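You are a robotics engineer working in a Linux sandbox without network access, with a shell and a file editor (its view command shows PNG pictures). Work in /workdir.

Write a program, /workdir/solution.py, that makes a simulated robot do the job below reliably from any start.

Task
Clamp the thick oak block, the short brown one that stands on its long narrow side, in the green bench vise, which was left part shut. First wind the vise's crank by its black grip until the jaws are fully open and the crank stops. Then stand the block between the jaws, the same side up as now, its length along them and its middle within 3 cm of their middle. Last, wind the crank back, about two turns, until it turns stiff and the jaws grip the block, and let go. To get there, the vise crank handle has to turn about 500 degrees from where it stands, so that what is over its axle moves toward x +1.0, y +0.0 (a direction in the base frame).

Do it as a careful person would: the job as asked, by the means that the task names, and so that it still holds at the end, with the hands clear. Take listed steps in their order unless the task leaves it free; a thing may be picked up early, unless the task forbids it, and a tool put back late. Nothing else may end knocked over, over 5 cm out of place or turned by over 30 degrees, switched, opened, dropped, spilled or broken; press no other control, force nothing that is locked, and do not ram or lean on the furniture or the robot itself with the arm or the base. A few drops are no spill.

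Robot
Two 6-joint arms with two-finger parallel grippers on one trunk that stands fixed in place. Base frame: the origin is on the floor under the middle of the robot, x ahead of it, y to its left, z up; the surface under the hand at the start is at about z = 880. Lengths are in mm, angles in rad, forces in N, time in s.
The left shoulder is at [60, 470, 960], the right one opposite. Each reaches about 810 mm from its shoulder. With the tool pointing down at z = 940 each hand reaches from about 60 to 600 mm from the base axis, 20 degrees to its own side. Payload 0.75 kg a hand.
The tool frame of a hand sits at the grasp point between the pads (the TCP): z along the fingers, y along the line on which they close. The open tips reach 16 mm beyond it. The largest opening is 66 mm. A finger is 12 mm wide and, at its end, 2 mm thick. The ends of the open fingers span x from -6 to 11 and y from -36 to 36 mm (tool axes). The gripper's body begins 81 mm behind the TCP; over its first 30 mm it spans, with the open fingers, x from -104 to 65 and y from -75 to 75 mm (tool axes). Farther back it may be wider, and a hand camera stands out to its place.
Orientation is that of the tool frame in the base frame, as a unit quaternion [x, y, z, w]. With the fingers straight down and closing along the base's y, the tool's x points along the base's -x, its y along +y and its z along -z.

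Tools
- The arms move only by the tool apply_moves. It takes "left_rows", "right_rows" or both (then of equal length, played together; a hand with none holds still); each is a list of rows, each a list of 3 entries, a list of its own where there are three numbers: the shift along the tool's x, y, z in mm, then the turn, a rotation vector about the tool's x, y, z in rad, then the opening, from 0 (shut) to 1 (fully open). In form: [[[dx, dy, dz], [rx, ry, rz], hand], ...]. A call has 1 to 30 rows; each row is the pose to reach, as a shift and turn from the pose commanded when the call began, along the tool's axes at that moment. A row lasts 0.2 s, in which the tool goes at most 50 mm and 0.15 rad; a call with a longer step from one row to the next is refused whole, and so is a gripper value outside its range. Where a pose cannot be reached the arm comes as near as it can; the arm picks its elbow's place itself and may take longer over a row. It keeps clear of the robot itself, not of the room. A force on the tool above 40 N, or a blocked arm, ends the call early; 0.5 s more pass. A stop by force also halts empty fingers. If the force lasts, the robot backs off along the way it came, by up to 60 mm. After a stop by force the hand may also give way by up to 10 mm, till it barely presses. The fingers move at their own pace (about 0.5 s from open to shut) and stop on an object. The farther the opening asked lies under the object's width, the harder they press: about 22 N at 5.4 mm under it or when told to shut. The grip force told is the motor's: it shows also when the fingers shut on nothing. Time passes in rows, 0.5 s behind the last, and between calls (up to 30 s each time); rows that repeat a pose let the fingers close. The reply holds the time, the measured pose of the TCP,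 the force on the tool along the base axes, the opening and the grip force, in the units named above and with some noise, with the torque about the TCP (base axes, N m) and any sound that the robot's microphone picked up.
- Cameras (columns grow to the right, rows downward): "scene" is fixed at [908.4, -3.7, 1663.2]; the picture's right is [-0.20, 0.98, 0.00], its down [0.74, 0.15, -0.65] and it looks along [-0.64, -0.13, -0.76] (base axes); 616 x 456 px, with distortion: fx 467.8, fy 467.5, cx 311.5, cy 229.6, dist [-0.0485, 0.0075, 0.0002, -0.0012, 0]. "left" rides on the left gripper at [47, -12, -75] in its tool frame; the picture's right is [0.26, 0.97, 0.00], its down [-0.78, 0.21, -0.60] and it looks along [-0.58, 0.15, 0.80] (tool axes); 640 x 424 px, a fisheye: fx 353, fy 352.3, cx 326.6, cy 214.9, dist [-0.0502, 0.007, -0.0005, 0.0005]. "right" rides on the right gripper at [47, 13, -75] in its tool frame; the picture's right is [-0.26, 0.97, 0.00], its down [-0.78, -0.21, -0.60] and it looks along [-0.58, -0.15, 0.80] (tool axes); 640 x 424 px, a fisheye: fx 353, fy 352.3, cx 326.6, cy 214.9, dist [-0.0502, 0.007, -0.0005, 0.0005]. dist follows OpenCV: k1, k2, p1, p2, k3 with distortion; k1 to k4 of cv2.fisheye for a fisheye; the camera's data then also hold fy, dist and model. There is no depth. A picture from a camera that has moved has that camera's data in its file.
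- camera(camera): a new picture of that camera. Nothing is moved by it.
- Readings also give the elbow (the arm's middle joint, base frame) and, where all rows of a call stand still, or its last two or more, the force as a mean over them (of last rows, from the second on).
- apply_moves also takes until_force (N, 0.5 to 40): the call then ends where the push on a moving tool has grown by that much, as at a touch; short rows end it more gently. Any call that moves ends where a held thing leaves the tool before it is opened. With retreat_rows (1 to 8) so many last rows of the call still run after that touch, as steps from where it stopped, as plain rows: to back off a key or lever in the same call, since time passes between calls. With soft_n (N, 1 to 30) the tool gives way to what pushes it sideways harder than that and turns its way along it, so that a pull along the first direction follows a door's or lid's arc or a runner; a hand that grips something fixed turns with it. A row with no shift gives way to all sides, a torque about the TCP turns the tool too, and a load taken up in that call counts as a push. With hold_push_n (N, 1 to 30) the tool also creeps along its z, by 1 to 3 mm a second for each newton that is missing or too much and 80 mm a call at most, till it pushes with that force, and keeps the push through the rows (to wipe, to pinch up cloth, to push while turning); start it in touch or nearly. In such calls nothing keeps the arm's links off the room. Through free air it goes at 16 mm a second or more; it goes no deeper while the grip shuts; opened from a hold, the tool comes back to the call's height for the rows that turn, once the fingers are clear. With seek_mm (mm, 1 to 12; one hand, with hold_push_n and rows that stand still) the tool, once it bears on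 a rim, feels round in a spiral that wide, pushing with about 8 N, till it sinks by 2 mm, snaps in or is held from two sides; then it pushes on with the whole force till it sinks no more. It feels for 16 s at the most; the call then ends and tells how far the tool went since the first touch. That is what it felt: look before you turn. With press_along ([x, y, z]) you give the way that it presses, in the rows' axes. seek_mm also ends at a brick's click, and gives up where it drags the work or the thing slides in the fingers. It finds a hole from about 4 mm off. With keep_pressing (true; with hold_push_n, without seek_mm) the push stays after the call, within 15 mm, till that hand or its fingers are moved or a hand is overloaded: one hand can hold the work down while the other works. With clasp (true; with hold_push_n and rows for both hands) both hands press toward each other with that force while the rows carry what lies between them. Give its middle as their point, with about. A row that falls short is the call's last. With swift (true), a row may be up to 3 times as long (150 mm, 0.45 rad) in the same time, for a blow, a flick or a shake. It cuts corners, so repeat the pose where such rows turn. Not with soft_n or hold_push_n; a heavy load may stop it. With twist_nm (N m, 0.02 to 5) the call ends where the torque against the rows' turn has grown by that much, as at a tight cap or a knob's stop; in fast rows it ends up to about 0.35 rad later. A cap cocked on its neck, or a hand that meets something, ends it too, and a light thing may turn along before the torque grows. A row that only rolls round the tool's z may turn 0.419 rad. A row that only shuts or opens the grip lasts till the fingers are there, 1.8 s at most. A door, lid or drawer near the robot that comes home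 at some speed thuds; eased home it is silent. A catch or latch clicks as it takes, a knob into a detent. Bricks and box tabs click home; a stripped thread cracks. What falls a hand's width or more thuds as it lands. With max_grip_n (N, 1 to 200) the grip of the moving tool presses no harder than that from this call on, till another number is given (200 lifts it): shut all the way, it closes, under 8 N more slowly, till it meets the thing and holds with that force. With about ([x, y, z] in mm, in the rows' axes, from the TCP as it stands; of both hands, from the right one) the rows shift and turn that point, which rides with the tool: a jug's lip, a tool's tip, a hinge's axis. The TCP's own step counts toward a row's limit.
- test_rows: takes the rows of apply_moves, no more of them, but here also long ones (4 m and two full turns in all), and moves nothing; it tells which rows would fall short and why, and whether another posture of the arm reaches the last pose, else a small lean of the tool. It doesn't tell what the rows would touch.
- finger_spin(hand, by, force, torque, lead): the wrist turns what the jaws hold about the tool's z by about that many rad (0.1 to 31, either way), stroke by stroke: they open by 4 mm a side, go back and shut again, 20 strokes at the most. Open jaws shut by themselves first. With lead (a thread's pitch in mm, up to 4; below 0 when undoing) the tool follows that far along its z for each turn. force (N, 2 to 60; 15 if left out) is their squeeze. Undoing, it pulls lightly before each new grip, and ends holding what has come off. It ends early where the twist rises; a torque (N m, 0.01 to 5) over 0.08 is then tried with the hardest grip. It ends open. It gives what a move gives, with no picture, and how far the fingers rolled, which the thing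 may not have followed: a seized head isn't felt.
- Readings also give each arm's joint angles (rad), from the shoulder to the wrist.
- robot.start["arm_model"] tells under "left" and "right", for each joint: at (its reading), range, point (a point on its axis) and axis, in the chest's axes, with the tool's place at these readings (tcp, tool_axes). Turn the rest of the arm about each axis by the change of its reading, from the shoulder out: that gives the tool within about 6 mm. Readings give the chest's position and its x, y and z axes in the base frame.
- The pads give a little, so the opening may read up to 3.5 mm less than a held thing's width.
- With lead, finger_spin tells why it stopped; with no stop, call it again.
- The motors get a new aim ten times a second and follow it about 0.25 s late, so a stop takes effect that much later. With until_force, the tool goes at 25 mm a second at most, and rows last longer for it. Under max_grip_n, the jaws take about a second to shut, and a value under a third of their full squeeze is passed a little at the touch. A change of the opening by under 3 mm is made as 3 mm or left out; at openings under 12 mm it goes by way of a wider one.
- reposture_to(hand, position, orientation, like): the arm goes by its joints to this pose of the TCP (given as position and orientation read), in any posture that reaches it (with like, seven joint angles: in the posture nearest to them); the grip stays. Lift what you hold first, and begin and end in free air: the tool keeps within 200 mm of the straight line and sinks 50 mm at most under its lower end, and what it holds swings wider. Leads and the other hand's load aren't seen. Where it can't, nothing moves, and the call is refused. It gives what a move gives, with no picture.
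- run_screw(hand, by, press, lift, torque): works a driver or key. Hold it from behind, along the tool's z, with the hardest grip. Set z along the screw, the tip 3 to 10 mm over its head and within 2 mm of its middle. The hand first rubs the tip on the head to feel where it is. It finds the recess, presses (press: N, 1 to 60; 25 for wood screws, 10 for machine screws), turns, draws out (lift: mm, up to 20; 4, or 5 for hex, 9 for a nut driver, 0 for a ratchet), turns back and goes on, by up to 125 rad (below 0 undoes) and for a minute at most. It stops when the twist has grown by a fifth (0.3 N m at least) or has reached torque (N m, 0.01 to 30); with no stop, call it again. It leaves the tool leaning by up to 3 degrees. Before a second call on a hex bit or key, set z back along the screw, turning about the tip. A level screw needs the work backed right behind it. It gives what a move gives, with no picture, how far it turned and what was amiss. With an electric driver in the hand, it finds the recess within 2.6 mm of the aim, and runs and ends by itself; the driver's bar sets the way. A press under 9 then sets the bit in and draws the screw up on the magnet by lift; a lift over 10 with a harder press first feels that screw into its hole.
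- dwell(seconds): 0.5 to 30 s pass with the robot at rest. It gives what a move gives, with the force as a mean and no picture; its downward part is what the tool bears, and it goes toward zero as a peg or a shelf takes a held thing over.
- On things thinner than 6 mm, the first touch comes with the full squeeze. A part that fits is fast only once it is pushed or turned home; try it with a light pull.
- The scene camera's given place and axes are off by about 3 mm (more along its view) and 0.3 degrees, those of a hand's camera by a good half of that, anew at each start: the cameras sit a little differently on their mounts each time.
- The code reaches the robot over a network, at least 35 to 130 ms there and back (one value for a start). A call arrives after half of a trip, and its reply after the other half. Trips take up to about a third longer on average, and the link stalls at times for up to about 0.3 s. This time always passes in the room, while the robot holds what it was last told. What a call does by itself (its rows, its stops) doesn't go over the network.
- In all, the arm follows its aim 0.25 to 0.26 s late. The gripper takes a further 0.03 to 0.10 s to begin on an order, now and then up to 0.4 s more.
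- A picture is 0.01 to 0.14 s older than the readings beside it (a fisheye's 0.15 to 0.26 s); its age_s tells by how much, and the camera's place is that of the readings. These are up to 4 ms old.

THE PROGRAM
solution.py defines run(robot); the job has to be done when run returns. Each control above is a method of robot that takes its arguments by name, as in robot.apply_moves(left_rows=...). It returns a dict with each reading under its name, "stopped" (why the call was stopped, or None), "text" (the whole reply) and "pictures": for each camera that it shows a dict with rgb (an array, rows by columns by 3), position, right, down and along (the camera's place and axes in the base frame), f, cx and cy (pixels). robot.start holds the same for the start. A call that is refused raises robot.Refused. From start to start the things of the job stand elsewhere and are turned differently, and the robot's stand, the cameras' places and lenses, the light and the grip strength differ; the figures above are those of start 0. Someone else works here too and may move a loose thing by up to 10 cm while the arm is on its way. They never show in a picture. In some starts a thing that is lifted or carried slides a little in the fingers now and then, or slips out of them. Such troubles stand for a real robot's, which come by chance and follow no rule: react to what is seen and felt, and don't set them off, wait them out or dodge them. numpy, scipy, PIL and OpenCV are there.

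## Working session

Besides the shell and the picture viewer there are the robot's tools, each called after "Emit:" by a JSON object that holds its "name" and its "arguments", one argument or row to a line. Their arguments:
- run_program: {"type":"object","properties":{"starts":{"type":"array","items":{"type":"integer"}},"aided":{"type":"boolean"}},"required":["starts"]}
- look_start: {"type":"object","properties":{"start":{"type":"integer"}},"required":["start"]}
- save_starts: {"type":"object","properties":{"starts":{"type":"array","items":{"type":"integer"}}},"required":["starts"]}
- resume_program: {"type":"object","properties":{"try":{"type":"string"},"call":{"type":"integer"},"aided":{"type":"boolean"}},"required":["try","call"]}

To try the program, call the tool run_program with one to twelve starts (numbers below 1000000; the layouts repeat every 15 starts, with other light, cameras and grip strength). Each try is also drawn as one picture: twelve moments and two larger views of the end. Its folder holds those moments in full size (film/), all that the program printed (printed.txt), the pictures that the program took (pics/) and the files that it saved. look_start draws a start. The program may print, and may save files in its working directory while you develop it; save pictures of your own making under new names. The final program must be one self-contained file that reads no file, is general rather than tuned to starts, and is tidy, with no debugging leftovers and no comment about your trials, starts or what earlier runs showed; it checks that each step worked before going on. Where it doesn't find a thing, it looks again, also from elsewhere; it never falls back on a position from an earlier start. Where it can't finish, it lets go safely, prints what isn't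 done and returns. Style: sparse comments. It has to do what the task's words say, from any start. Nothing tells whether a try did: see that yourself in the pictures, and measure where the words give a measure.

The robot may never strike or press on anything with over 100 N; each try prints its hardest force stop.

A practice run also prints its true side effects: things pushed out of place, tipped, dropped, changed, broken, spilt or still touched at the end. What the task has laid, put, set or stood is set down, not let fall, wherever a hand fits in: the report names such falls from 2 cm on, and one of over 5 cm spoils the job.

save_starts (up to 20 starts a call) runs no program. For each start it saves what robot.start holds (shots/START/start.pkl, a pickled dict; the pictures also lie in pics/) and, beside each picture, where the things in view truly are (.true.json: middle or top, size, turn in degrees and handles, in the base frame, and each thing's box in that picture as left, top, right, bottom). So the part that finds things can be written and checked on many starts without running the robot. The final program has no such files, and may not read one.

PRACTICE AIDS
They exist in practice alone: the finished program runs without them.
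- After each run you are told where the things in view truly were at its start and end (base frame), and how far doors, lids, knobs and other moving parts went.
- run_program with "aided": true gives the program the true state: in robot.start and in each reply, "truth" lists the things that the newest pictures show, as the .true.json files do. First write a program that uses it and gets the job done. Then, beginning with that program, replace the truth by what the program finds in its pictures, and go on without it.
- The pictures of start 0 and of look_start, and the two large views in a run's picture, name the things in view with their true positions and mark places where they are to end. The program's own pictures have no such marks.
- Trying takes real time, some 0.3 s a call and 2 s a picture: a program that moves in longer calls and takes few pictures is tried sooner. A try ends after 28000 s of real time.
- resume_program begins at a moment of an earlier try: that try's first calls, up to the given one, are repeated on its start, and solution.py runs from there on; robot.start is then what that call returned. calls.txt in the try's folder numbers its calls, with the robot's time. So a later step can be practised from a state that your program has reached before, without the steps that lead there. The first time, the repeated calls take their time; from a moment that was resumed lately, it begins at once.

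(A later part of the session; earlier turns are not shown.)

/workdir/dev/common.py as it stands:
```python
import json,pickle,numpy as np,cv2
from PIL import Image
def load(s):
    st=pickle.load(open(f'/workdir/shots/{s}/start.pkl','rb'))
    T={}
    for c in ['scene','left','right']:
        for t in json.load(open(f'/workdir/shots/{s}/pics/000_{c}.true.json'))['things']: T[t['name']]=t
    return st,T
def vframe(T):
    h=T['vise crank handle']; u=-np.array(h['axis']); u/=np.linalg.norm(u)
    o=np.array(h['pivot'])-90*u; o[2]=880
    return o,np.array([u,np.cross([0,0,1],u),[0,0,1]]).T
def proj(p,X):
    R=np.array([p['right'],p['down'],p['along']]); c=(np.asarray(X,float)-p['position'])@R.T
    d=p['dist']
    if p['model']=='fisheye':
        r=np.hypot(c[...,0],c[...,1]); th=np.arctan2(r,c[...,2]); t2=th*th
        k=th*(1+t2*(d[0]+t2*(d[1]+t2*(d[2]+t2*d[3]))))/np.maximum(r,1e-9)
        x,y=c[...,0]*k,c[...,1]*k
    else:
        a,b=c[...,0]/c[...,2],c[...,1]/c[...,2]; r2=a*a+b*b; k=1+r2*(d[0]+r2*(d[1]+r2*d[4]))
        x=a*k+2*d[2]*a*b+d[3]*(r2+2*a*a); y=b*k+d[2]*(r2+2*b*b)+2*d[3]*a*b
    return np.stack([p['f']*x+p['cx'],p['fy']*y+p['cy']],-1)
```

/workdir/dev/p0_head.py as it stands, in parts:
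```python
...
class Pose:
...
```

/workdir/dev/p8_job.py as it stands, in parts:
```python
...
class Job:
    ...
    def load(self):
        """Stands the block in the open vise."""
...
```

```bash
cd /workdir/dev; cat p6_block.py p8_job.py
```

```text
# ---------------------------------------------------------------- the block

OVER_JAWS = JAW_Z - SLIDE_Z
HOVER = OVER_JAWS + 28
Carry = namedtuple("Carry", "arm grip turn lean share")


def on_block(turn, tilt):
    """The tool on the block, shallow enough for the fingertips to stay above the jaws."""
    return upright(0, 0, 0, turn) * Pose(UP * (BLOCK[2] / 2 - 7), leaning(tilt))


def in_vise(turn, lean=0.0, above=0.0):
    """The block over its seat. Higher up it may lean toward the arm, which gains reach."""
    foot = Pose(UP * (SLIDE_Z + above), rot([0, rad(lean) * ramp(above, 25, OVER_JAWS + 10), 0]))
    return foot * upright(0, 0, BLOCK[2] / 2, turn)


def way_over(arm, start, hover, share):
    """The tool's stops from the bench to over the vise; it rises, level, over the given share of the way."""
    turn = rot(max(share, 0) * rotvec(hover.R @ start.R.T)[2] * UP)
    via = Pose(hover.p + (1 - share) * (start.p - hover.p) * [1, 1, 0], turn @ start.R)
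    elbow = min(0.8, arm.solve(hover)[2])
    return [arm.drawn_in(start.shifted(30 * UP), elbow), arm.drawn_in(via, elbow), hover]


class Handler:
    """Takes the block to the vise with one hand, while the other hand's camera watches it go in."""

    def __init__(self, job):
        self.job = job
        self.carry = self.arm = self.grip = None
        self.trail, self.cameras = [], ["scene"]

    def plan(self, block):
        """The easiest hold and way over for a block that stands there; None if there is none."""
        job, holds = self.job, []
        vise = [(vise_shape(job.angle), job.vise)]
        for arm, side, tilt, turn, lean in product(job.arms, (0, np.pi), range(-70, 71, 5), (np.pi / 2, -np.pi / 2),
                                                   (0, 5, -5, 10, -10)):
            grip, hover = on_block(side, tilt), job.vise * in_vise(turn, lean, HOVER)
            ends = [pose * grip for pose in (block, hover.shifted(15 * UP), job.vise * in_vise(turn))]
            ease = min(arm.ease(arm.solve(pose)) for pose in ends)
            if ease > 0.02:
                room = min(arm.room(arm.solve(ends[0]), [*vise, (BENCH_SHAPE, job.vise)]),
                           distance(ends[2](HAND_POINTS[4:]), vise) + 5)
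                cost = abs(tilt) / 500 + 0.1 * (tilt < 0) + abs(lean) / 200 + block.gap(hover)[1] / 10
                if room > 10:
                    holds.append((min(room, 30) / 150 - cost, ease, Carry(arm, grip, turn, lean, 0)))
        options = []
        for merit, ease, carry in sorted(holds, key=lambda hold: -hold[0] - min(hold[1], 0.4))[:25]:
            arm, grip = carry.arm, carry.grip
            body = np.vstack([grip.inv()(BLOCK_POINTS), HAND_POINTS])
            for share in (-0.15, 0, 0.2, 0.4, 0.6):
                stops = way_over(arm, block * grip, job.vise * in_vise(carry.turn, carry.lean, HOVER) * grip, share)
                postures = [arm.solve(pose) for pose in (block * grip, *stops)]
                path = legs(postures, 0.08)
                least = min(ease, *map(arm.ease, path))
                poses = [arm.at(q) for q in (postures[0], *path)]
                gaps = np.array([distance(pose(body), vise) for pose in poses])
                gone = norm(np.array([pose.p for pose in poses]) - poses[0].p)
                gap = min(gaps[gone > 45].min(), 25) if gaps.min() > min(20, gaps[0] - 3) else 0
                tilt = max(np.arccos(min(1, (pose * grip.inv()).R[2, 2])) for pose in poses)
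                if least > 0.02 and gap > 10 and tilt < 0.45:
                    options.append((merit + min(least, 0.4) + gap / 100 - abs(share) / 50, carry._replace(share=share)))
                    DBG_OPT(options[-1][0], arm.side, np.degrees(np.arccos(-grip.R[2, 2])), carry.turn, carry.lean, share, least, gap, np.degrees(tilt))  # DBG
        DBG_OPT()  # DBG
        return max(options, key=lambda option: option[0])[1] if options else None

    def sight(self, camera, block, shift, least):
        """The standing block in a new picture, near a guess; None if it is not there."""
        view, blockers = self.job.look(camera), self.job.blockers(camera)
        fit = max((search(view, block_shape, block, 0.0, loose(view, block, s, s / 2), blockers) for s in (shift, 2 * shift)),
                  key=lambda fit: fit.score)
        DBG_BLOCK(self.job, view, fit)  # DBG
        there = fit.count > 30 and fit.cover + 2 * fit.match > least and woodiness(view, fit.pose, blockers) > 0.7
        return fit.pose if there else None

    def viewpoint(self, arm, block, grip):
        """A posture from which the hand's camera has all of the block in view."""
        hold, options = block * grip, []
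        for far, turn in product((230, 200, 270), (0, -15, 15, -30, 30, 45)):
            axes = hold.R @ rot([0, rad(turn), 0])
            ray = axes @ arm.mount.R @ unit(np.array([0, -0.25, 1]))
            q = arm.solve(arm.drawn_in(Pose(block.p - far * ray - axes @ arm.mount.p, axes), 0.6))
            if arm.ease(q) > 0.05:
                room = arm.room(q, self.job.obstacles(arm))
                options.append((min(room, 55) - abs(turn) / 5 - abs(far - 230) / 10, tuple(q)))
        return np.array(max(options)[1]) if options else None

    def pick(self, block):
        """Looks at the block from near by and takes hold of it. False if that did not work."""
        job, carry = self.job, self.plan(block)
        if carry is None:
            return False
        arm = carry.arm
        job.park(other=arm)
        if not arm.travel(self.viewpoint(arm, block, carry.grip), job.obstacles(arm)):
            return False
        seen = self.sight(arm.side, block, 14, 1.75)
        if seen is None:
            return False

        def above(height):
            return (seen * carry.grip).shifted(height * UP)

        things = job.obstacles(arm, clutter=False) + [(block_shape(), seen)]
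        if arm.travel(arm.solve(arm.drawn_in(above(65), 0.55)), things):
            for _ in range(3):
                arm.reach(arm.drawn_in(above(33), 0.33), 3, 15.0, stops=2)
                before, seen = seen, self.sight(arm.side, seen, 4, 0.7)
                if seen is None or abs(before.inv()(seen.p)[1]) < 4:
                    break
            if seen is not None and arm.reach(above(14), 6, 10.0) and arm.reach(above(0), 3.5, 10.0):
                LOG("grasp off", arm.pose.p - above(0).p, seen.p, arm.q, "lead", arm.aim.p - arm.pose.p)  # DBG
                self.carry, self.arm, self.grip = carry, arm, seen.inv() * arm.pose
                if abs(arm.pose.p[2] - above(0).p[2]) < 6.5 and arm.fingers(0.0) and self.holding():
                    self.trail = [arm.pose]
                    return True
        LOG("PICK FAILED", arm.width)  # DBG
        self.withdraw(arm, 1.0)
        return False

    def withdraw(self, arm, opening):
        """Opens the hand and lifts it clear of the block."""
        start, self.trail = arm.pose, []
        arm.fingers(opening)
        for height in (30, 60):
            arm.reach(arm.drawn_in(start.shifted(height * UP), min(arm.q[2] - 0.1, 0.6)), 8, 12.0, stops=3)
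        arm.fingers(1.0)

    def holding(self):
        return abs(self.arm.width - BLOCK[1] + 1) < 5

    def held(self):
        return self.arm.pose * self.grip.inv()

    def target(self, above):
        return self.job.vise * in_vise(self.carry.turn, self.carry.lean, above)

    def post(self):
        """Brings the other hand's camera to where it looks along the jaws."""
        job, options = self.job, []
        watcher = next(arm for arm in job.arms if arm is not self.arm)
        centre = job.vise([0, 0, JAW_Z + 5])
        worker = [solid for above in (0, HOVER)
                  for solid in self.arm.solids(self.arm.solve(self.target(above) * self.grip))]
        for bearing, rise, far, roll in product(range(0, 360, 15), (15, 30), (270, 330), range(-180, 180, 30)):
            ray = -job.vise.R @ rot(UP * rad(bearing)) @ rot([0, -rad(rise), 0]) @ EYE[0]
            right = unit(cross(ray, UP))
            axes = np.column_stack([right, cross(ray, right), ray]) @ rot(UP * rad(roll)) @ rot([-0.15, 0, 0])
            eye = Pose(centre - far * ray, axes)
            q = watcher.solve(eye * watcher.mount.inv())
            if watcher.ease(q) > 0.15 and q[2] > 0.9:
                rays = unit(self.target(30)(BLOCK_POINTS[::5]) - eye.p)
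                hidden = np.mean([cast(shape, at.inv()(eye.p), rays @ at.R).min(0) < far - 90 for shape, at in worker])
                askew = abs(abs(np.cos(rad(bearing))) - 0.4)
                options.append((-askew - 4 * hidden - far / 600 - np.abs(q - watcher.q).sum() / 20, tuple(q)))
        things = job.obstacles(watcher)
        free = (np.array(q) for _, q in sorted(options, reverse=True) if watcher.room(np.array(q), things + worker) > 60)
        posted = any(watcher.travel(q, things) for q in islice(free, 3))
        self.cameras = [watcher.side] * posted + ["scene"]
        LOG("post", posted, watcher.pose.p, watcher.q)  # DBG

    def locate(self, block, spread):
        """The block's pose against the vise, both seen in the same pictures; None if no camera shows it."""
        job, found = self.job, None
        for camera in self.cameras:
            view, blockers = job.look(camera), job.blockers(camera)
            if job.align(view, [(block_shape(), block)]):
                fit = search(view, block_shape, block, 0.0, spread, blockers)
                DBG_HELD(job, view, fit, block)  # DBG
                if fit.match > 0.3 and fit.count > 15 and woodiness(view, fit.pose, blockers) > 0.6:
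                    found, block, spread = fit.pose, fit.pose, fit.spread
        return found

    def measure(self, doubt):
        """Corrects the hold by what the cameras show, for the arm's error and for a slide in the fingers."""
        for size in (doubt, 2.5 * doubt):
            block = self.held()
            block = self.locate(block, freedoms(block, size * np.array([6, 4, 5]), size * np.array([2, 4, 2]), self.arm.pose.p))
            if block is not None:
                self.grip = block.inv() * self.arm.pose
                return True
        return False

    def move(self, above, within, stops=3):
        return self.arm.reach(self.target(above) * self.grip, within, 12.0, stops=stops) and self.holding()

    def bring(self):
        """Lifts the block and carries it to over the jaws."""
        arm = self.arm
        if arm.q[2] < 0.78:
            arm.fold(0.85)
            LOG("fold", arm.q, arm.pose.p - self.trail[0].p, arm.force)  # DBG
        for stop in way_over(arm, self.trail[0], self.target(HOVER) * self.grip, self.carry.share):
            arrived = self.holding() and arm.reach(stop, 6, 20.0, straight=False, stops=5)
            LOG("carry", arm.pose.p - stop.p, arm.aim.p - arm.pose.p, arm.q, arm.force, arm.width, DBG_TRUE("oak corner block", "centre"))  # DBG
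            if not (arrived and self.holding()):
                return False
            self.trail.append(stop)
        return True

    def line_up(self, above, doubt):
        for _ in range(6):
            if not self.measure(doubt):
                return False
            off, doubt = (self.held()(BLOCK_POINTS) - self.target(above)(BLOCK_POINTS)) @ self.job.vise.R, 1.0
            LOG("over", above, np.abs(off).max(0))  # DBG
            if (np.abs(off) < [3.2, 8, 6]).all():
                return True
            self.move(above, 1.5)
            if not self.holding():
                return False
        return np.abs(off[:, 0]).max() < 5

    def lower(self):
        """Lets the block down until it bears, and takes the push off again."""
        arm, free, still = self.arm, self.arm.aim, 0
        while still < 2 or arm.aim.p[2] > arm.pose.p[2] - 7:
            before = arm.pose.p[2]
            if not arm.through([arm.aim.shifted(-5 * UP)]) or not self.holding() or before < BENCH + 50:
                return
            free, still = (arm.aim, 0) if before - arm.pose.p[2] > 1.5 else (free, still + 1)
            LOG("lower", self.held().p - self.target(0).p, arm.aim.p - arm.pose.p, arm.force, DBG_TRUE("oak corner block", "centre"))  # DBG
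        arm.through([free.shifted(min(arm.pose.p[2] + 6 - free.p[2], 0) * UP)], 5.0)

    def insert(self):
        """Lines the block up with the jaws and stands it on the slide between them."""
        if not (self.line_up(HOVER, 2.0) and self.move(OVER_JAWS + 9, 2) and self.line_up(OVER_JAWS + 9, 1.0)):
            return False
        for above in (OVER_JAWS - 4, 38, 25, 15, 5):
            if not self.move(above, 3, stops=1) or (above == 25 and not self.measure(1.0)):
                return False
            LOG("down", above, self.held().p - self.target(above).p, self.arm.aim.p - self.arm.pose.p, self.arm.force, DBG_TRUE("oak corner block", "centre"))  # DBG
        self.lower()
        self.measure(1.0)
        LOG("seated", self.held().p - self.target(0).p)  # DBG
        return self.holding() and (np.abs(self.job.vise.inv()(self.held().p) - in_vise(0).p) < [8, 18, 10]).all()

    def place(self):
        """Stands the held block in the vise and lets go. If that fails, it goes back on the bench."""
        self.post()
        if self.bring():
            for _ in range(3):
                if self.insert():
                    self.withdraw(self.arm, 0.8)
                    return True
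                LOG("INSERT FAILED", self.arm.width)  # DBG
                if not self.holding():
                    break
                self.move(HOVER, 5)
        self.put_back()
        return False

    def put_back(self):
        if not self.trail:
            return
        arm = self.arm
        LOG("PUT BACK", arm.width)  # DBG
        if self.holding():
            for stop in self.trail[:0:-1] + [arm.drawn_in(self.trail[0].shifted(20 * UP), 0.35)]:
                arm.reach(stop, 5, 15.0, straight=False, stops=3)
            self.lower()
        self.withdraw(arm, 1.0)


# ---------------------------------------------------------------- the job

CLUTTER = [slab(-1500, 70, 1500, 0, 90)]
CLAMPED = (50 - BLOCK[1]) / LEAD


class Job:
    def __init__(self, robot):
        self.robot = robot
        self.arms = [Arm(robot, "left"), Arm(robot, "right")]
        self.angle, self.loaded = rad(500), False
        self.vise = self.crank = None
        self.handler = Handler(self)

    def look(self, camera):
        reply = self.robot.camera(camera=camera)
        DBG_KEEP(self, reply, camera)  # DBG
        return View(reply["pictures"][camera], camera)

    def blockers(self, camera, vise=True):
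        solids = [solid for arm in self.arms if arm.side != camera for solid in arm.solids()]
        return solids + ([(vise_shape(self.angle), self.vise)] if vise else [])

    def obstacles(self, arm, clutter=True):
        others = [solid for other in self.arms if other is not arm for solid in other.solids()]
        if self.vise is None:
            return [([slab(200, 1500, 1500, BENCH - 45, BENCH + 170)], ORIGIN)] + others
        return [(BENCH_SHAPE + (CLUTTER + IN_JAWS) * clutter + vise_shape(self.angle), self.vise)] + others

    def align(self, view, hiding=()):
        """Corrects a camera's place so that it shows the vise where it is taken to be."""
        shift, tilt = (3.0, 0.2) if view.camera == "scene" else (9.0, 2.5)
        S = merged(freedoms(self.vise, [shift] * 3, [tilt] * 3, view.pose.p), freedoms(self.vise, [3] * 3, crank=4))
        blockers = [*self.blockers(view.camera, vise=False), *hiding, (BENCH_SHAPE, self.vise)]
        fit = search(view, vise_shape, self.vise, self.angle, S, blockers)
        DBG_ALIGN(self, view, fit, blockers)  # DBG
        if fit.match < 0.24 or fit.count < 40:
            return False
        view.pose = self.vise * fit.pose.inv() * view.pose
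        return True

    def park(self, other=None):
        for arm in self.arms:
            q = arm.solve(Pose(arm.shoulder + [220, 0, 220], leaning(0)))
            if arm is not other and np.abs(arm.q - q).max() > 0.15:
                arm.travel(q, self.obstacles(arm))

    def views(self, places):
        """Yields the scene's picture, and then hand cameras' pictures of the places from high above."""
        self.park()
        yield self.look("scene")
        for place in places:
            arm = min(self.arms, key=lambda arm: norm(arm.shoulder - place))
            x, y, _ = place - arm.shoulder
            axes = rot(UP * np.arctan2(y, x)) @ leaning(0)
            pose = arm.drawn_in(Pose(place - axes @ arm.mount([0, 0, 430]), axes), 0.9)
            self.park(other=arm)
            if arm.travel(arm.solve(pose), self.obstacles(arm)):
                yield self.look(arm.side)

    def locate_vise(self):
        first, best = View(self.robot.start["pictures"]["scene"], "scene"), None
        for view in chain([first], self.views(grid((450,), (-250, 150, -550, 450), BENCH))):
            fit = find_vise(view, self.angle, self.blockers(view.camera, vise=False))
            if fit is not None and fit.match > 0.3 and (best is None or fit.score > best.score):
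                best = fit
            LOG("vise", view.camera, fit and (fit.pose.p, np.degrees(fit.pose.yaw), fit.score, fit.match, fit.count))  # DBG
            if best is not None and best.score > (45 if view is first else 28):
                self.vise = upright(*best.pose.p[:2], BENCH, best.pose.yaw)
                return
        raise Unfinished("the vise was not found")

    def locate_block(self, tried):
        """The likeliest place of the standing block; each failed try there counts against it."""
        places = self.vise(grid((-60,), (-230, 230, -420, 420)))
        found = []
        for view in self.views(sorted((p for p in places if p[0] > 300), key=lambda p: norm(p - self.vise.p))):
            if view.camera != "scene":
                self.align(view)
            fits = find_block(view, self.vise, self.blockers(view.camera))
            DBG_CANDS(self, view, fits)  # DBG
            for fit in fits:
                block = upright(*fit.pose.p[:2], BENCH + BLOCK[2] / 2, fit.pose.yaw)
                found.append((fit.cover - 0.4 * sum(norm(block.p - other.p) < 30 for other in tried), block))
            if any(merit > 1.4 for merit, _ in found):
                break
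        merit, block = max(found, key=lambda item: item[0], default=(0, None))
        if merit < 0.4:
            raise Unfinished("no standing block was found that a hand can take")
        return block

    def standing(self, cameras):
        """Whether the block is seen upright in the middle of the jaws, by these cameras or else from above."""
        seat = self.vise * in_vise(np.pi / 2)
        for view in chain(map(self.look, cameras), self.views([self.vise.p])):
            if self.align(view, [(block_shape(), seat)]):
                fit = search(view, block_shape, seat, 0.0, freedoms(seat, (15, 5, 3), (1, 1.5, 2)), self.blockers(view.camera))
                LOG("standing", view.camera, fit.match, fit.count, seat.inv()(fit.pose.p))  # DBG
                if fit.match > 0.34 and fit.count > 25:
                    return all(np.abs(seat.inv()(fit.pose.p)) < [25, 10, 9])
        return False

    def load(self):
        """Stands the block in the open vise."""
        handler, tried = self.handler, []
        for _ in range(8):
            tried.append(self.locate_block(tried))
            if handler.pick(tried[-1]):
                tried.pop()
                handler.place()
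                self.loaded = self.standing(handler.cameras)
                if self.loaded:
                    return
        raise Unfinished("the block does not stand in the vise")

    def wind(self, way, due, doubt, trouble):
        self.park(other=self.crank.arm)
        if not self.crank.wind(way, due, doubt):
            raise Unfinished(trouble)
        LOG("WOUND", np.degrees(self.angle))  # DBG

    def run(self):
        self.locate_vise()
        self.crank = Crank(self)
        self.wind(-1, rad(3), rad(8), "the crank is not at its open stop")
        self.load()
        self.wind(1, CLAMPED + rad(10), rad(25), "the crank did not turn stiff on the block")
        if not self.standing([self.crank.arm.side]):
            raise Unfinished("the pictures do not show the block in the middle of the jaws")

    def finish(self):
        self.handler.put_back()
        if self.crank is not None:
            self.crank.leave()
        self.park()


def run(robot):
    job = Job(robot)
    try:
        job.run()
    except (Unfinished, robot.Refused) as trouble:
        print("Not done:", trouble)
    else:
        print("The block is clamped in the vise.")
    job.finish()
```

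```bash
cd /workdir/dev; cat dbg.py; echo ------; cat x5.py; echo ------; cat x6.py; echo -----; cat t14.py; echo ----; cat t24.py; cat ed.py; cat lg.sh; ls ../runs
```

```text
import pickle, os
np.set_printoptions(precision=1,suppress=True,linewidth=200)
import sys
def LOG(*a):
    f=sys.stdout if 'dv' in sys.modules else open('log.txt','a')
    print(*[round(float(x),2) if isinstance(x,(float,np.floating)) else x for x in a],file=f); f.flush()
_N=[0]; TRUTH={}
def DBG_KEEP(job,reply,camera):
    _N[0]+=1; TRUTH.clear(); TRUTH.update({t['name']:t for t in reply.get('truth',[])})
    arms={a.side:(a.pose.p,a.pose.R,a.q,a.width) for a in job.arms}
    pickle.dump(dict(reply={k:v for k,v in reply.items() if k!='arm_model'},arms=arms,angle=job.angle,vise=None if job.vise is None else (job.vise.p,job.vise.R)),open('k%03d_%s.pkl'%(_N[0],camera),'wb'))
def DBG_DRAW(view,items,tag=''):
    im=np.ascontiguousarray(view.rgb[...,::-1])
    for parts,pose,*bl in items:
        e=outline(parts,pose,view,bl[0] if bl else ()); xy=view.project(pose(e.P))
        for p,kd in zip(xy,e.kind):
            if np.abs(p).max()<2000: cv2.circle(im,tuple(p.round().astype(int)),1,[(255,255,0),(0,0,255),(0,255,255),(255,0,0)][kd],-1)
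    cv2.imwrite('o%03d_%s%s.jpg'%(_N[0],view.camera,tag),im)
def DBG_SIGHT(job,arm,view,fit,grip):
    g=crank_point(fit.angle); h=TRUTH.get('vise crank handle')
    LOG('  sight',_N[0],'m %.2f n %d grip %.2f'%(fit.match,fit.count,grip),'ang %.1f (was %.1f)'%(np.degrees(fit.angle),np.degrees(job.angle)),'true',h and h['now'],'err',fit.pose(g)-job.vise(g),np.degrees(rotvec(fit.pose.R@job.vise.R.T)))
    DBG_DRAW(view,[(vise_shape(fit.angle),fit.pose,[(BENCH_SHAPE+IN_JAWS*job.loaded,fit.pose)])])
def RESUME(robot,start):
    s=pickle.load(open('/workdir/shots/%d/start.pkl'%start,'rb'))
    if 'arm_model' in robot.start and 'pictures' in robot.start and len(robot.start['pictures'])==3 and robot.start['clock']<0.5: return Job(robot)
    now=robot.apply_moves(left_rows=[[[0,0,0],[0,0,0],1.0]]) if 'left_position' not in robot.start else robot.start
    keep=robot.start
    robot.start=s
    job=Job(robot)
    for a in job.arms: a.read(now); a.aim=a.pose; a.opening=1.0 if a.width>60 else 0.0
    return job
_REC=[]
def DBG_REPLY(arm,reply):
    _REC.append(dict(side=arm.side,aim=(arm.aim.p,arm.aim.R),qa=arm.solve(arm.aim,np.sign(arm.q[4])),q=arm.q,pose=(arm.pose.p,arm.pose.R),f=arm.force,t=reply[arm.side+'_torque'],stopped=reply['stopped'],w=arm.width,clock=reply['clock']))
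    pickle.dump(_REC,open('rec.pkl','wb'))
    TRUTH.update({t['name']:t for t in reply.get('truth',[])})
    if reply['stopped'] or 'short' in reply['text']: LOG(arm.side,'REPLY',[l[:220] for l in reply['text'].split('\n') if ('short' in l or 'stop' in l) and not l.startswith('stops so')])
    for l in reply['text'].split('\n'):
        if 'sound' in l or 'heard' in l: LOG('SOUND',l[:200])
def DBG_TRUE(name,key): return TRUTH.get(name,{}).get(key)
_O=[]
def DBG_OPT(*a):
    if a: _O.append(a); return
    for o in sorted(_O,reverse=True)[:1]: LOG('plan merit,side,tilt,turn,lean,share,ease,gap',*o)
    _O.clear()
def DBG_BLOCK(job,view,fit):
    bl=job.blockers(view.camera)
    LOG('  block',_N[0],view.camera,'s %.1f m %.2f c %.2f n %d'%(fit.score,fit.match,fit.cover,fit.count),'wood %.2f'%woodiness(view,fit.pose,bl),fit.pose.p,np.degrees(rotvec(fit.pose.R)),'true',DBG_TRUE('oak corner block','centre'),DBG_TRUE('oak corner block','yaw'))
    DBG_DRAW(view,[(block_shape(),fit.pose,bl)])
def DBG_ALIGN(job,view,fit,bl):
    LOG('  align',_N[0],view.camera,'m %.2f n %d ang %.0f'%(fit.match,fit.count,np.degrees(fit.angle)),fit.pose.p-job.vise.p,np.degrees(rotvec(fit.pose.R@job.vise.R.T)))
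    DBG_DRAW(view,[(vise_shape(fit.angle),fit.pose,bl)])
def TRUE_VISE():
    h=TRUTH.get('vise crank handle')
    if h is None: return None
    u=unit(-np.array(h['axis'],float)); o=np.array(h['pivot'])-(90-LEAD*rad(h['now']))*u
    return upright(o[0],o[1],880,np.arctan2(u[1],u[0]))
def DBG_HELD(job,view,fit,before):
    rel=job.vise.inv()*fit.pose; V=TRUE_VISE(); c=DBG_TRUE('oak corner block','centre')
    r=rel.R@rot(-UP*np.sign(rel.yaw)*np.pi/2)
    LOG('  held',_N[0],view.camera,'m %.2f c %.2f n %d w %.2f'%(fit.match,fit.cover,fit.count,woodiness(view,fit.pose,job.blockers(view.camera))),'rel',rel.p,np.degrees(rotvec(r)),'true',V and c and V.inv()(c),DBG_TRUE('oak corner block','yaw'),'sd',norm(job.vise.R.T@fit.spread[3:6]),np.degrees(norm(job.vise.R.T@fit.spread[:3])),'moved',fit.pose.p-before.p)
    DBG_DRAW(view,[(vise_shape(job.angle),job.vise,[(block_shape(),fit.pose)]+job.blockers(view.camera,False)),(block_shape(),fit.pose,job.blockers(view.camera))])
def DBG_CANDS(job,view,fits):
    fits=sorted(fits,key=lambda f:-f.cover)
    for f in fits[:3]: LOG('  cand',_N[0],view.camera,'c %.2f m %.2f n %d'%(f.cover,f.match,f.count),f.pose.p,np.degrees(f.pose.yaw),'true',DBG_TRUE('oak corner block','centre'))
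    DBG_DRAW(view,[(block_shape(),f.pose) for f in fits[:1]])
def DBG_BEST(fits):
    c=DBG_TRUE('oak corner block','centre')
    return next(f for f in fits if c is None or norm(f.pose.p-c)<25).pose
------
def state(tag,arm):
    b=TRUTH['oak corner block']; LOG(tag,arm.pose.p,'lead',arm.aim.p-arm.pose.p,'F',arm.force,'w',arm.width,'block',b['centre'],b['yaw'],b['tilt'])
def run(robot):
    job=Job(robot); R=job.arms[1]; TRUTH.update({t['name']:t for t in robot.start['truth']}); job.vise=TRUE_VISE(); job.park()
    b=np.array(TRUTH['oak corner block']['centre'])
    ax=leaning(10)
    R.travel(R.solve(Pose(b+[0,-90,120],ax)),job.obstacles(R))
    R.fingers(0.0)
    R.reach(Pose(b+[0,-50,42],ax)); state('low',R)
    for y in (-30,-15,0,15): R.reach(Pose(b+[0,y,42],ax),3,5.0); state('push',R)
    R.reach(Pose(b+[0,0,130],ax)); R.fingers(1.0); job.look('scene'); state('end',R)
------
def state(tag,arm):
    b=TRUTH['oak corner block']; LOG(tag,arm.pose(TIP),'lead',arm.aim.p-arm.pose.p,'F',arm.force,'w',arm.width,'block',b['centre'],b['yaw'],b['tilt'],b['foot_top_z'])
TIP=np.array([2.5,0,16.])
def lying_shape(_=0): return [Box(-BLOCK[[0,2,1]]/2,BLOCK[[0,2,1]]/2,0,OAK)]
def see(job,R,B):
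    view=job.look('right'); fit=search(view,lying_shape,B,0.0,loose(view,B,6,3))
    DBG_DRAW(view,[(lying_shape(),fit.pose)]); LOG('seen',fit.match,fit.cover,fit.pose.p-B.p,np.degrees(rotvec(fit.pose.R@B.R.T))); return fit.pose
def run(robot):
    job=RESUME(robot,3); R=job.arms[1]; job.look('scene'); job.vise=TRUE_VISE()
    b=TRUTH['oak corner block']; B=upright(*b['centre'],rad(b['yaw']))
    ax=rot([rad(25),0,0])@leaning(5)
    def tip(y,z): return Pose(np.array([0,y-42.5,z-19])-ax@TIP,ax)
    R.travel(R.solve(B*tip(0,130).shifted([-30,-30,0])),job.obstacles(R,False))
    S=see(job,R,B)
    R.reach(S*tip(7,60)); S=see(job,R,S); R.fingers(0.0); R.reach(S*tip(7,45),1.5,10.); state('low',R)
    LOG('edge',S([0,-42.5,19]))
    for k in range(7):
        R.through([R.aim.shifted(-5*UP)]); state('down',R)
    job.look('right')
    for k in range(10):
        R.through([R.aim.shifted(S.R@[0,-5,0])]); state('push',R)
    R.through([R.aim.shifted(S.R@[0,-25,10])]); state('away',R)
    R.reach(S*tip(-60,130)); job.look('scene'); state('end',R)
-----
from dv import *
class Rb: pass
np.set_printoptions(precision=2,linewidth=220)
for s in map(int,sys.argv[1:]):
    st,T=load(s); V,a=tv(T); rb=Rb(); rb.start=st; j=Job(rb); j.vise=V; t=time.time()
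    j.angle=0; h=Handler(j); B=tb(T); c=h.plan(B)
    P=[B*c.grip]+way_over(c.arm,B*c.grip,V*in_vise(c.turn,c.lean,HOVER)*c.grip,c.share)+[V*in_vise(c.turn)*c.grip]
    q=h.viewpoint(c.arm,B,c.grip)
    print(s,B.p,V.p[:2],*[c.arm.solve(p)[[1,2,4]] for p in P],'view',c.arm.at(q).p,'%.1f'%(time.time()-t))
----
from dv import *
import re
class Rb: pass
def setup(run,f):
    s=int(run.split('start')[1]); st,T=load(s if s<40 else s%15); rb=Rb(); rb.start=st; j=Job(rb)
    k=pickle.load(open(f,'rb')); j.vise=Pose(*k['vise']); j.angle=k['angle']
    for a in j.arms: p,R,q,w=k['arms'][a.side]; a.pose=Pose(p,R); a.q=q
    cam=f[:-4].split('_')[-1]
    return j,View(k['reply']['pictures'][cam],cam)
import builtins
LOG=lambda *a:None
DBG_ALIGN=lambda *a:None
if __name__=='__main__':
  for run in sys.argv[1:]:
    L=open(run+'/log.txt').read().split('\n'); pos=[]; 
    for i,l in enumerate(L):
        if l.startswith('standing'): pos+=[int(m.split()[1]) for m in L[i-4:i] if m.startswith('  align')]
    c=[int(l.split()[1]) for l in L if l.startswith('  cand')][0]
    for n,tag in [(n,'FULL ') for n in pos]+[(n,'empty') for n in (c,c-1,c-2)]:
        f=glob.glob(run+'/k%03d_*.pkl'%n)[0]; j,view=setup(run,f)
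        seat=j.vise*in_vise(np.pi/2).shifted(EYE[0]*(-6 if j.angle>10 else 0)); bl=j.blockers(view.camera)
        ok=j.align(view,[(block_shape(),seat)])
        fit=search(view,block_shape,seat,0.0,freedoms(seat,(15,4,3),(1,1.5,2)),bl)
        print(run[-11:],tag,n,view.camera,ok,'m %.2f c %.2f n %d w %.2f'%(fit.match,fit.cover,fit.count,woodiness(view,fit.pose,bl)),seat.inv()(fit.pose.p),np.degrees(rotvec(seat.R.T@fit.pose.R)),flush=True)
def sub(f,a,b):
    s=open(f).read(); assert s.count(a)==1,(f,a,s.count(a)); open(f,'w').write(s.replace(a,b))
def between(f,a,b,new):
    s=open(f).read(); i=s.index(a); j=s.index(b,i) if b else len(s); open(f,'w').write(s[:i]+new+s[j:])
#!/bin/bash
# short digest of the logs of a run
for d in /workdir/runs/$1_*; do echo "== $(basename $d)"; grep -E '^(seated|fold|INSERT|PICK|PUT|standing|post False|SOUND|WOUND|SLIP)|REPLY|FAILED|NO ROUTE|NOT THERE|refused' $d/log.txt | sed -E "s/REPLY \['stopped in row [0-9]+ \([a-z]+ hand\): (the force on the tool passed its limit)?/STOP/; s/\(the readings.*//; s/np.float64//g" | cut -c1-110 | tr '\n' '|'; echo; done
002_start0
003_start0
003_start1
004_start0
004_start1
005_start0
006_start1
007_start0
008_start1
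008_start13
008_start14
008_start3
009_start14
011_start2
011_start4
012_start1
012_start10
012_start11
012_start14
012_start3
012_start4
013_start19
013_start20
013_start21
013_start22
013_start23
013_start24
013_start26
013_start27
014_start26
015_start41
016_start40
016_start42
016_start43
016_start44
016_start45
016_start46
016_start47
016_start48
017_start44
017_start48
018_start3
019_start3
020_start3
```

```bash
cd /workdir/runs; cat 020_start3/log.txt | cut -c1-220; cat 020_start3/printed.txt | tail -15 | cut -c1-300; echo; cat 017_start44/log.txt | cut -c1-230
```

```text
seen 0.43 1.17 [ -6.2  -7.8 -14. ] [-2.5  2.1 -0.9]
seen 0.45 1.06 [0.9 5.7 3.4] [-0.8 -1.9  0.3]
low [ 512.4 -334.9  915.9] lead [-0.3  0.7  0.9] F [ 4.2 -0.9  4.2] w 0.0 block [518.0, -299.0, 899.0] -2.0 90 [880.0, 918.0]
edge [ 510.8 -342.4  909.8]
down [ 512.6 -334.6  913.5] lead [-0.5  0.4 -1.7] F [ 2.5 -1.4  7.6] w 0.0 block [518.0, -299.0, 899.0] -2.0 90 [880.0, 918.0]
down [ 513.2 -334.2  913.1] lead [-1.   0.1 -6.3] F [ 6.2 -1.7 14.6] w 0.0 block [518.0, -299.0, 899.0] -2.0 90 [880.0, 918.0]
down [ 514.2 -333.7  913.4] lead [ -1.9  -0.4 -11.6] F [ 3.3 -2.5 18.5] w 0.0 block [518.0, -299.0, 899.0] -2.0 90 [880.0, 918.0]
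down [ 515.  -332.9  913.3] lead [ -2.5  -1.1 -16.4] F [ 2.9 -3.  24.3] w 0.0 block [518.0, -299.0, 899.0] -2.0 90 [880.0, 918.0]
down [ 516.  -332.3  913.2] lead [ -3.4  -1.6 -21.3] F [ 1.6 -4.  28.7] w 0.0 block [518.0, -299.0, 899.0] -2.0 90 [880.0, 918.0]
down [ 516.2 -332.2  913. ] lead [ -3.5  -1.7 -26.1] F [ 1.  -4.6 30.9] w 0.0 block [518.0, -299.0, 899.0] -2.0 90 [880.0, 918.0]
down [ 517.4 -331.4  913.1] lead [ -4.5  -2.4 -31.2] F [-1.6 -4.9 36.5] w 0.0 block [518.0, -299.0, 899.0] -2.0 90 [880.0, 918.0]
push [ 517.3 -331.3  913.1] lead [ -4.6  -7.4 -30.9] F [-2.1 -2.8 34.6] w 0.0 block [518.0, -299.0, 899.0] -2.0 90 [880.0, 918.0]
push [ 517.1 -331.3  913.1] lead [ -4.7 -12.3 -30.6] F [ 0.6  1.6 32.3] w 0.0 block [518.0, -299.0, 899.0] -2.0 90 [880.0, 918.0]
push [ 517.  -331.4  913.1] lead [ -4.8 -17.2 -30.3] F [ 1.6  5.3 29.8] w 0.0 block [518.0, -299.0, 899.0] -2.0 90 [880.0, 918.0]
push [ 517.  -331.5  913.1] lead [ -5.  -21.9 -29.9] F [ 3.3  8.9 27.3] w 0.0 block [518.0, -299.0, 899.0] -2.0 90 [880.0, 918.0]
push [ 517.  -333.1  913.2] lead [ -5.3 -25.2 -29.7] F [ 4.9 11.6 29.8] w 0.0 block [518.0, -300.0, 901.0] -2.0 87 [880.0, 922.0]
push [ 516.9 -363.8  901.6] lead [ -5.6  -0.1 -18. ] F [ 2.7 -0.3  7.4] w 0.0 block [517.0, -329.0, 926.0] -3.0 32 [880.0, 972.0]
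push [ 511.7 -367.   884.8] lead [-1.1 -2.1 -1. ] F [ 3.4 -0.3  3.8] w 0.0 block [517.0, -346.0, 922.0] -6.0 0 [880.0, 965.0]
push [ 511.7 -371.8  884.3] lead [-1.3 -2.3 -0.3] F [3.3 1.1 2.8] w 0.0 block [517.0, -346.0, 922.0] -6.0 0 [880.0, 965.0]
push [ 511.5 -377.1  883.5] lead [-1.5 -2.   0.8] F [3.5 0.4 2.8] w 0.0 block [517.0, -346.0, 922.0] -6.0 0 [880.0, 965.0]
push [ 510.9 -381.9  883. ] lead [-1.1 -2.2  1.6] F [3.3 1.6 1.4] w 0.0 block [517.0, -346.0, 922.0] -6.0 0 [880.0, 965.0]
away [ 505.4 -404.8  883.9] lead [ 2.9 -3.5 12.2] F [-5.2  1.4 -5.6] w 0.0 block [517.0, -346.0, 922.0] -6.0 0 [880.0, 965.0]
end [ 508.  -398.6 1004.6] lead [-0.7  1.9 17.6] F [ 0.8  0.7 -7.8] w 0.0 block [517.0, -346.0, 922.0] -6.0 0 [880.0, 965.0]

vise scene (array([467.6, 125.2, 878.4]), np.float64(135.509984386743), np.float64(63.51207367014519), np.float64(0.48199378503205603), 176)
  cand 1 scene c 2.07 m 0.50 n 63 [666.7 284.1 922.1] 45.36 true [668.0, 282.0, 922.0]
  cand 1 scene c 0.72 m 0.31 n 36 [ 410.3 -552.9  927.5] 115.37 true [668.0, 282.0, 922.0]
  cand 1 scene c 0.71 m 0.23 n 59 [578.5 238.8 922.7] 147.17 true [668.0, 282.0, 922.0]
plan merit,side,tilt,turn,lean,share,ease,gap 0.54 left 55.0 -1.57 10 0 0.27 24.94 10.0
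  block 2 left s 49.9 m 0.53 c 1.79 n 123 wood 1.00 [664.  285.2 912.8] [ 0.4  2.6 46.2] true [668.0, 282.0, 922.0] 45.0
  block 3 left s 30.2 m 0.42 c 0.26 n 101 wood 1.00 [664.4 284.7 917. ] [-0.5  2.2 47.8] true [668.0, 282.0, 922.0] 45.0
grasp off [-0.1 -0.2 -2.5] [664.4 284.7 917. ] [ 0.5  1.   0.6 -0.9  1.4  1.5] lead [-1.7 -0.8 -0.7]
left REPLY ['stopped in row 6 (left hand): the force on the tool passed its limit at 40 N (the readings are from after the stop); the commanded pose is now the measured one']
fold [ 0.5  1.   0.6 -0.9  1.5  1.4] [-9.   2.7 12.5] [-14.    7.7  -1.6]
carry [0.3 0.5 0.4] [-2.1  0.7 29.2] [ 0.5  0.8  0.8 -0.9  1.4  1.5] [ 28.1 -16.5  -5.4] 37.5 [651.0, 293.0, 954.0]
carry [-2.8 -0.8  1.2] [-5.1  4.8 25.1] [ 0.6  0.6  0.8 -0.9  1.5  1.3] [ 28.1 -16.    4.8] 37.5 [603.0, 320.0, 1093.0]
carry [-0.7 -0.2 -3. ] [5.2 0.4 2.7] [ 1.   0.6  0.8 -1.   1.8  1.7] [-4.2  4.3 -0.8] 37.5 [464.0, 126.0, 1088.0]
PUT BACK 37.5
left REPLY ['stopped in row 13 (left hand): the held thing left the tool; the commanded pose is now the measured one']
```

```bash
cd /workdir/runs; grep -n -B12 -A14 'left the tool' 016_start44/log.txt | cut -c1-230; cat ../dev/x4.py; cat ../dev/dv.py; cat ../dev/mont.py
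```

```text
58-  sight 7 m 0.32 n 316 grip 20.42 ang 2.4 (was 8.3) true None err [ 6.3  6.3 -7.6] [1.3 4.9 1. ]
59-WOUND 2.39
60-  cand 8 scene c 2.21 m 0.51 n 63 [666.5 283.9 922.1] 45.29 true None
61-  cand 8 scene c 0.77 m 0.31 n 36 [ 404.2 -562.1  924.4] 118.59 true None
62-  cand 8 scene c 0.74 m 0.45 n 42 [522.  281.9 924.3] 45.3 true None
63-plan merit,side,tilt,turn,lean,share,ease,gap 0.54 left 55.0 -1.57 10 0 0.27 25 10.0
64-  block 9 left s 49.7 m 0.53 c 1.66 n 122 wood 1.00 [663.9 284.7 912.7] [ 0.3  2.6 46.1] true None None
65-  block 10 left s 27.1 m 0.40 c 0.39 n 99 wood 1.00 [669.3 288.3 915. ] [-0.6  1.9 47.7] true None None
66-grasp off [-0.6  0.6 -0.1] [669.3 288.3 915. ] [ 0.5  1.   0.6 -0.9  1.4  1.5] lead [ 0.3  1.6 -4.8]
67-post True [ 413.8 -102.2 1081.7] [ 0.5  0.3  1.5  1.1  1.3 -0.6]
68-fold [ 0.5  0.8  0.8 -0.9  1.4  1.5] [-26.9  14.9  24.9] [16.1 -9.5 -0.5]
69-carry [-0.2  0.6  0.9] [2.2 0.6 6.3] [ 0.5  0.8  0.8 -0.9  1.4  1.5] [-25.1  14.1  -4.2] 37.5 None
70:left REPLY ['stopped in row 8 (left hand): the held thing left the tool; the commanded pose is now the measured one']
71-carry [ 0.8  0.4 -0.9] [-5.5  0.9 14.4] [ 0.5  0.6  0.8 -0.9  1.4  1.4] [ 18.4 -10.1   2.6] 0.0 None
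72-PUT BACK 0.0
73-  align 11 right m 0.52 n 240 ang 2 [-7.6 -0.5 10.6] [ 1.6  5.7 -1.2]
74-standing right 0.11 103 [ 4.8  3.  -2.4]
75-  align 12 scene m 0.44 n 110 ang 1 [ 0.2 -0.1 -1.9] [0. 0. 0.]
76-standing scene 0.0 0 [0. 0. 0.]
77-  align 13 scene m 0.47 n 154 ang 2 [ 0.1 -0.2 -1.9] [ 0. -0.  0.]
78-standing scene 0.15 45 [-0.7 -7.5 -0.1]
79-  align 14 left m 0.37 n 231 ang 2 [-12.1   9.6  -6.9] [0.6 2.7 0.2]
80-standing left 0.17 110 [9.4 1.7 0.4]
81-  cand 15 scene c 0.82 m 0.24 n 59 [581.7 242.6 923.6] 145.68 true None
82-  cand 15 scene c 0.79 m 0.32 n 36 [ 404.6 -562.3  924.4] 118.26 true None
83-  cand 15 scene c 0.71 m 0.27 n 67 [568.3 258.3 923. ] 131.94 true None
84-  align 16 left m 0.42 n 121 ang 2 [-11.9  -0.5  -1. ] [-0.4  3.2  0.4]
def run(robot):
    job=Job(robot); job.locate_vise(); h=job.handler
    B=job.locate_block([])
    if not h.pick(B):
        B=job.locate_block([])
        if not h.pick(B): print('no pick'); return
    ok=h.bring(); print('carried',ok,h.arm.width)
    h.put_back(); job.park(); job.look('scene')
    print(TRUTH.get('oak corner block'))
import json,pickle,glob,sys,os,time
from PIL import Image
for f in sorted(glob.glob('/workdir/dev/p[0-9]_*.py')): exec(compile(open(f).read(),f,'exec'))
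exec(open('/workdir/dev/dbg.py').read())
from common import load
from mont import mont
np.set_printoptions(precision=1,suppress=True,linewidth=200)
def tv(T):
    h=T['vise crank handle']; u=-np.array(h['axis']); u/=np.linalg.norm(u); a=rad(h['now'])
    o=np.array(h['pivot'])-(90-LEAD*a)*u
    return upright(o[0],o[1],880,np.arctan2(u[1],u[0])),a
def tb(T):
    b=T['oak corner block']; return upright(b['centre'][0],b['centre'][1],b['centre'][2]+.5,rad(b['yaw']))
def draw(view,items,k=2,crop=True):
    im=cv2.resize(view.rgb,None,fx=k,fy=k,interpolation=cv2.INTER_CUBIC); A=[]
    for parts,pose,*bl in items:
        e=outline(parts,pose,view,bl[0] if bl else ()); xy=view.project(pose(e.P)); A.append(xy)
        for p,kd in zip(xy,e.kind):
            if np.abs(p).max()<2000: cv2.circle(im,tuple(((p+.5)*k-.5).round().astype(int)),1 if k<3 else 2,[(0,255,255),(255,0,0),(255,255,0),(0,0,255)][kd],-1)
    if crop:
        A=np.vstack(A); lo=np.clip(A.min(0)-15,0,None)*k; hi=np.clip(A.max(0)+15,20,2000)*k
        im=im[int(lo[1]):int(hi[1]),int(lo[0]):int(hi[0])]
    return im
import sys,glob
from PIL import Image,ImageDraw
def mont(fs,cols=3,k=1.0,out='/workdir/pics/m.png'):
    w,h=int(640*k),int(440*k); W=Image.new('RGB',(w*cols,h*((len(fs)+cols-1)//cols)))
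    for i,f in enumerate(fs):
        im=Image.open(f).convert('RGB') if isinstance(f,str) else Image.fromarray(f)
        s=min(w/im.width,h/im.height); im=im.resize((int(im.width*s),int(im.height*s)),Image.LANCZOS)
        if isinstance(f,str): ImageDraw.Draw(im).text((3,3),'/'.join(f.split('/')[-3::2]),fill=(255,255,0))
        W.paste(im,((i%cols)*w,(i//cols)*h))
    W.save(out)
if __name__=='__main__': mont(sys.argv[3:],int(sys.argv[1]),float(sys.argv[2]))
```

```bash
cd /workdir/dev; cat > t27.py <<'E'
from dv import *
for run in ('016_start44','017_start44','016_start48'):
    R=pickle.load(open('/workdir/runs/%s/rec.pkl'%run,'rb'))
    for i,r in enumerate(R):
        if r['stopped'] and 'left the tool' in r['stopped']:
            for k in range(i-2,i+2):
                if k<len(R):
                    P=Pose(*R[k]['pose']); print(run,k,R[k]['clock'],P.p,'aim',R[k]['aim'][0],R[k]['w'],R[k]['stopped'])
E
python3 t27.py; grep -n 'left the tool\|^ *[0-9]* ' ../runs/016_start44/calls.txt | head -3; tail -3 ../runs/017_start44/calls.txt; wc -l ../runs/01[67]_start44/calls.txt; ls ../runs/016_start44 | tr '\n' ' ' | cut -c1-1500
```

```text
016_start44 90 192.1 [648.4 302.6 986.4] aim [650.2 303.9 998.3] 37.5 None
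016_start44 91 193.0 [650.5 301.8 981.1] aim [652.7 302.4 987.4] 37.5 None
016_start44 92 195.7 [ 643.2  307.2 1055.2] aim [ 643.2  307.2 1055.2] 0.0 stopped in row 8 (left hand): the held thing left the tool; the commanded pose is now the measured one
016_start44 93 197.4 [ 631.   314.4 1105.9] aim [ 626.6  315.5 1119.6] 0.0 None
017_start44 14 42.7 [ 605.9  324.3 1112.4] aim [ 599.7  328.  1137.3] 37.5 None
017_start44 15 43.6 [ 601.5  320.3 1116.1] aim [ 594.7  325.7 1140.6] 37.5 None
017_start44 16 47.3 [ 644.1  299.  1010.2] aim [ 644.1  299.  1010.2] 0.0 stopped in row 13 (left hand): the held thing left the tool; the commanded pose is now the measured one
017_start44 17 48.7 [644.8 296.6 989.2] aim [646.4 296.9 980. ] 0.0 None
016_start48 97 205.5 [ 524.6 -363.7  976.9] aim [ 525.7 -364.   996.2] 37.7 None
016_start48 98 206.6 [ 525.  -363.   989.2] aim [ 524.7 -364.8 1006.9] 37.7 None
016_start48 99 208.5 [ 530.2 -363.3 1057. ] aim [ 530.2 -363.3 1057. ] 0.0 stopped in row 4 (right hand): the held thing left the tool; the commanded pose is now the measured one
016_start48 100 210.1 [ 520.5 -365.5 1126.6] aim [ 522.3 -364.8 1122.8] 0.0 None
1:1 12.4 s apply_moves
2:2 12.5 s camera
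3:3 16.2 s apply_moves
29 59.4 s apply_moves
30 63.3 s apply_moves
31 63.4 s camera
 249 ../runs/016_start44/calls.txt
  31 ../runs/017_start44/calls.txt
 280 total
calls.txt film film.png k001_left.pkl k002_left.pkl k003_left.pkl k004_left.pkl k005_left.pkl k006_left.pkl k007_left.pkl k008_scene.pkl k009_left.pkl k010_left.pkl k011_right.pkl k012_scene.pkl k013_scene.pkl k014_left.pkl k015_scene.pkl k016_left.pkl k017_right.pkl k018_left.pkl k019_right.pkl k020_right.pkl k021_right.pkl k022_scene.pkl k023_left.pkl k024_right.pkl k025_left.pkl k026_right.pkl k027_right.pkl k028_scene.pkl k029_left.pkl k030_right.pkl k031_left.pkl k032_left.pkl k033_left.pkl k034_scene.pkl k035_left.pkl k036_right.pkl k037_left.pkl k038_right.pkl k039_scene.pkl k040_left.pkl k041_right.pkl k042_left.pkl k043_right.pkl k044_scene.pkl k045_left.pkl k046_right.pkl k047_left.pkl k048_scene.pkl k049_left.pkl k050_right.pkl k051_left.pkl k052_left.pkl k053_left.pkl log.txt o001_left.jpg o002_left.jpg o003_left.jpg o004_left.jpg o005_left.jpg o006_left.jpg o007_left.jpg o008_scene.jpg o009_left.jpg o010_left.jpg o011_right.jpg o012_scene.jpg o013_scene.jpg o014_left.jpg o015_scene.jpg o016_left.jpg o017_right.jpg o018_left.jpg o019_right.jpg o020_right.jpg o021_right.jpg o022_scene.jpg o023_left.jpg o024_right.jpg o025_left.jpg o026_right.jpg o027_right.jpg o028_scene.jpg o029_left.jpg o030_right.jpg o031_left.jpg o032_left.jpg o033_left.jpg o034_scene.jpg o035_left.jpg o036_right.jpg o037_left.jpg o038_right.jpg o039_scene.jpg o040_left.jpg o041_right.jpg o042_left.jpg o043_right.jpg o044_scene.jpg o045_left.jpg o046_right.jpg o047_left.jpg o048_scene.jpg o049_
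```

Emit:
{"name": "save_starts", "arguments": {
  "starts": [44]
}}

```text
shots/44: start.pkl, pics/000_scene.true.json, pics/000_right.true.json, pics/000_left.true.json
```

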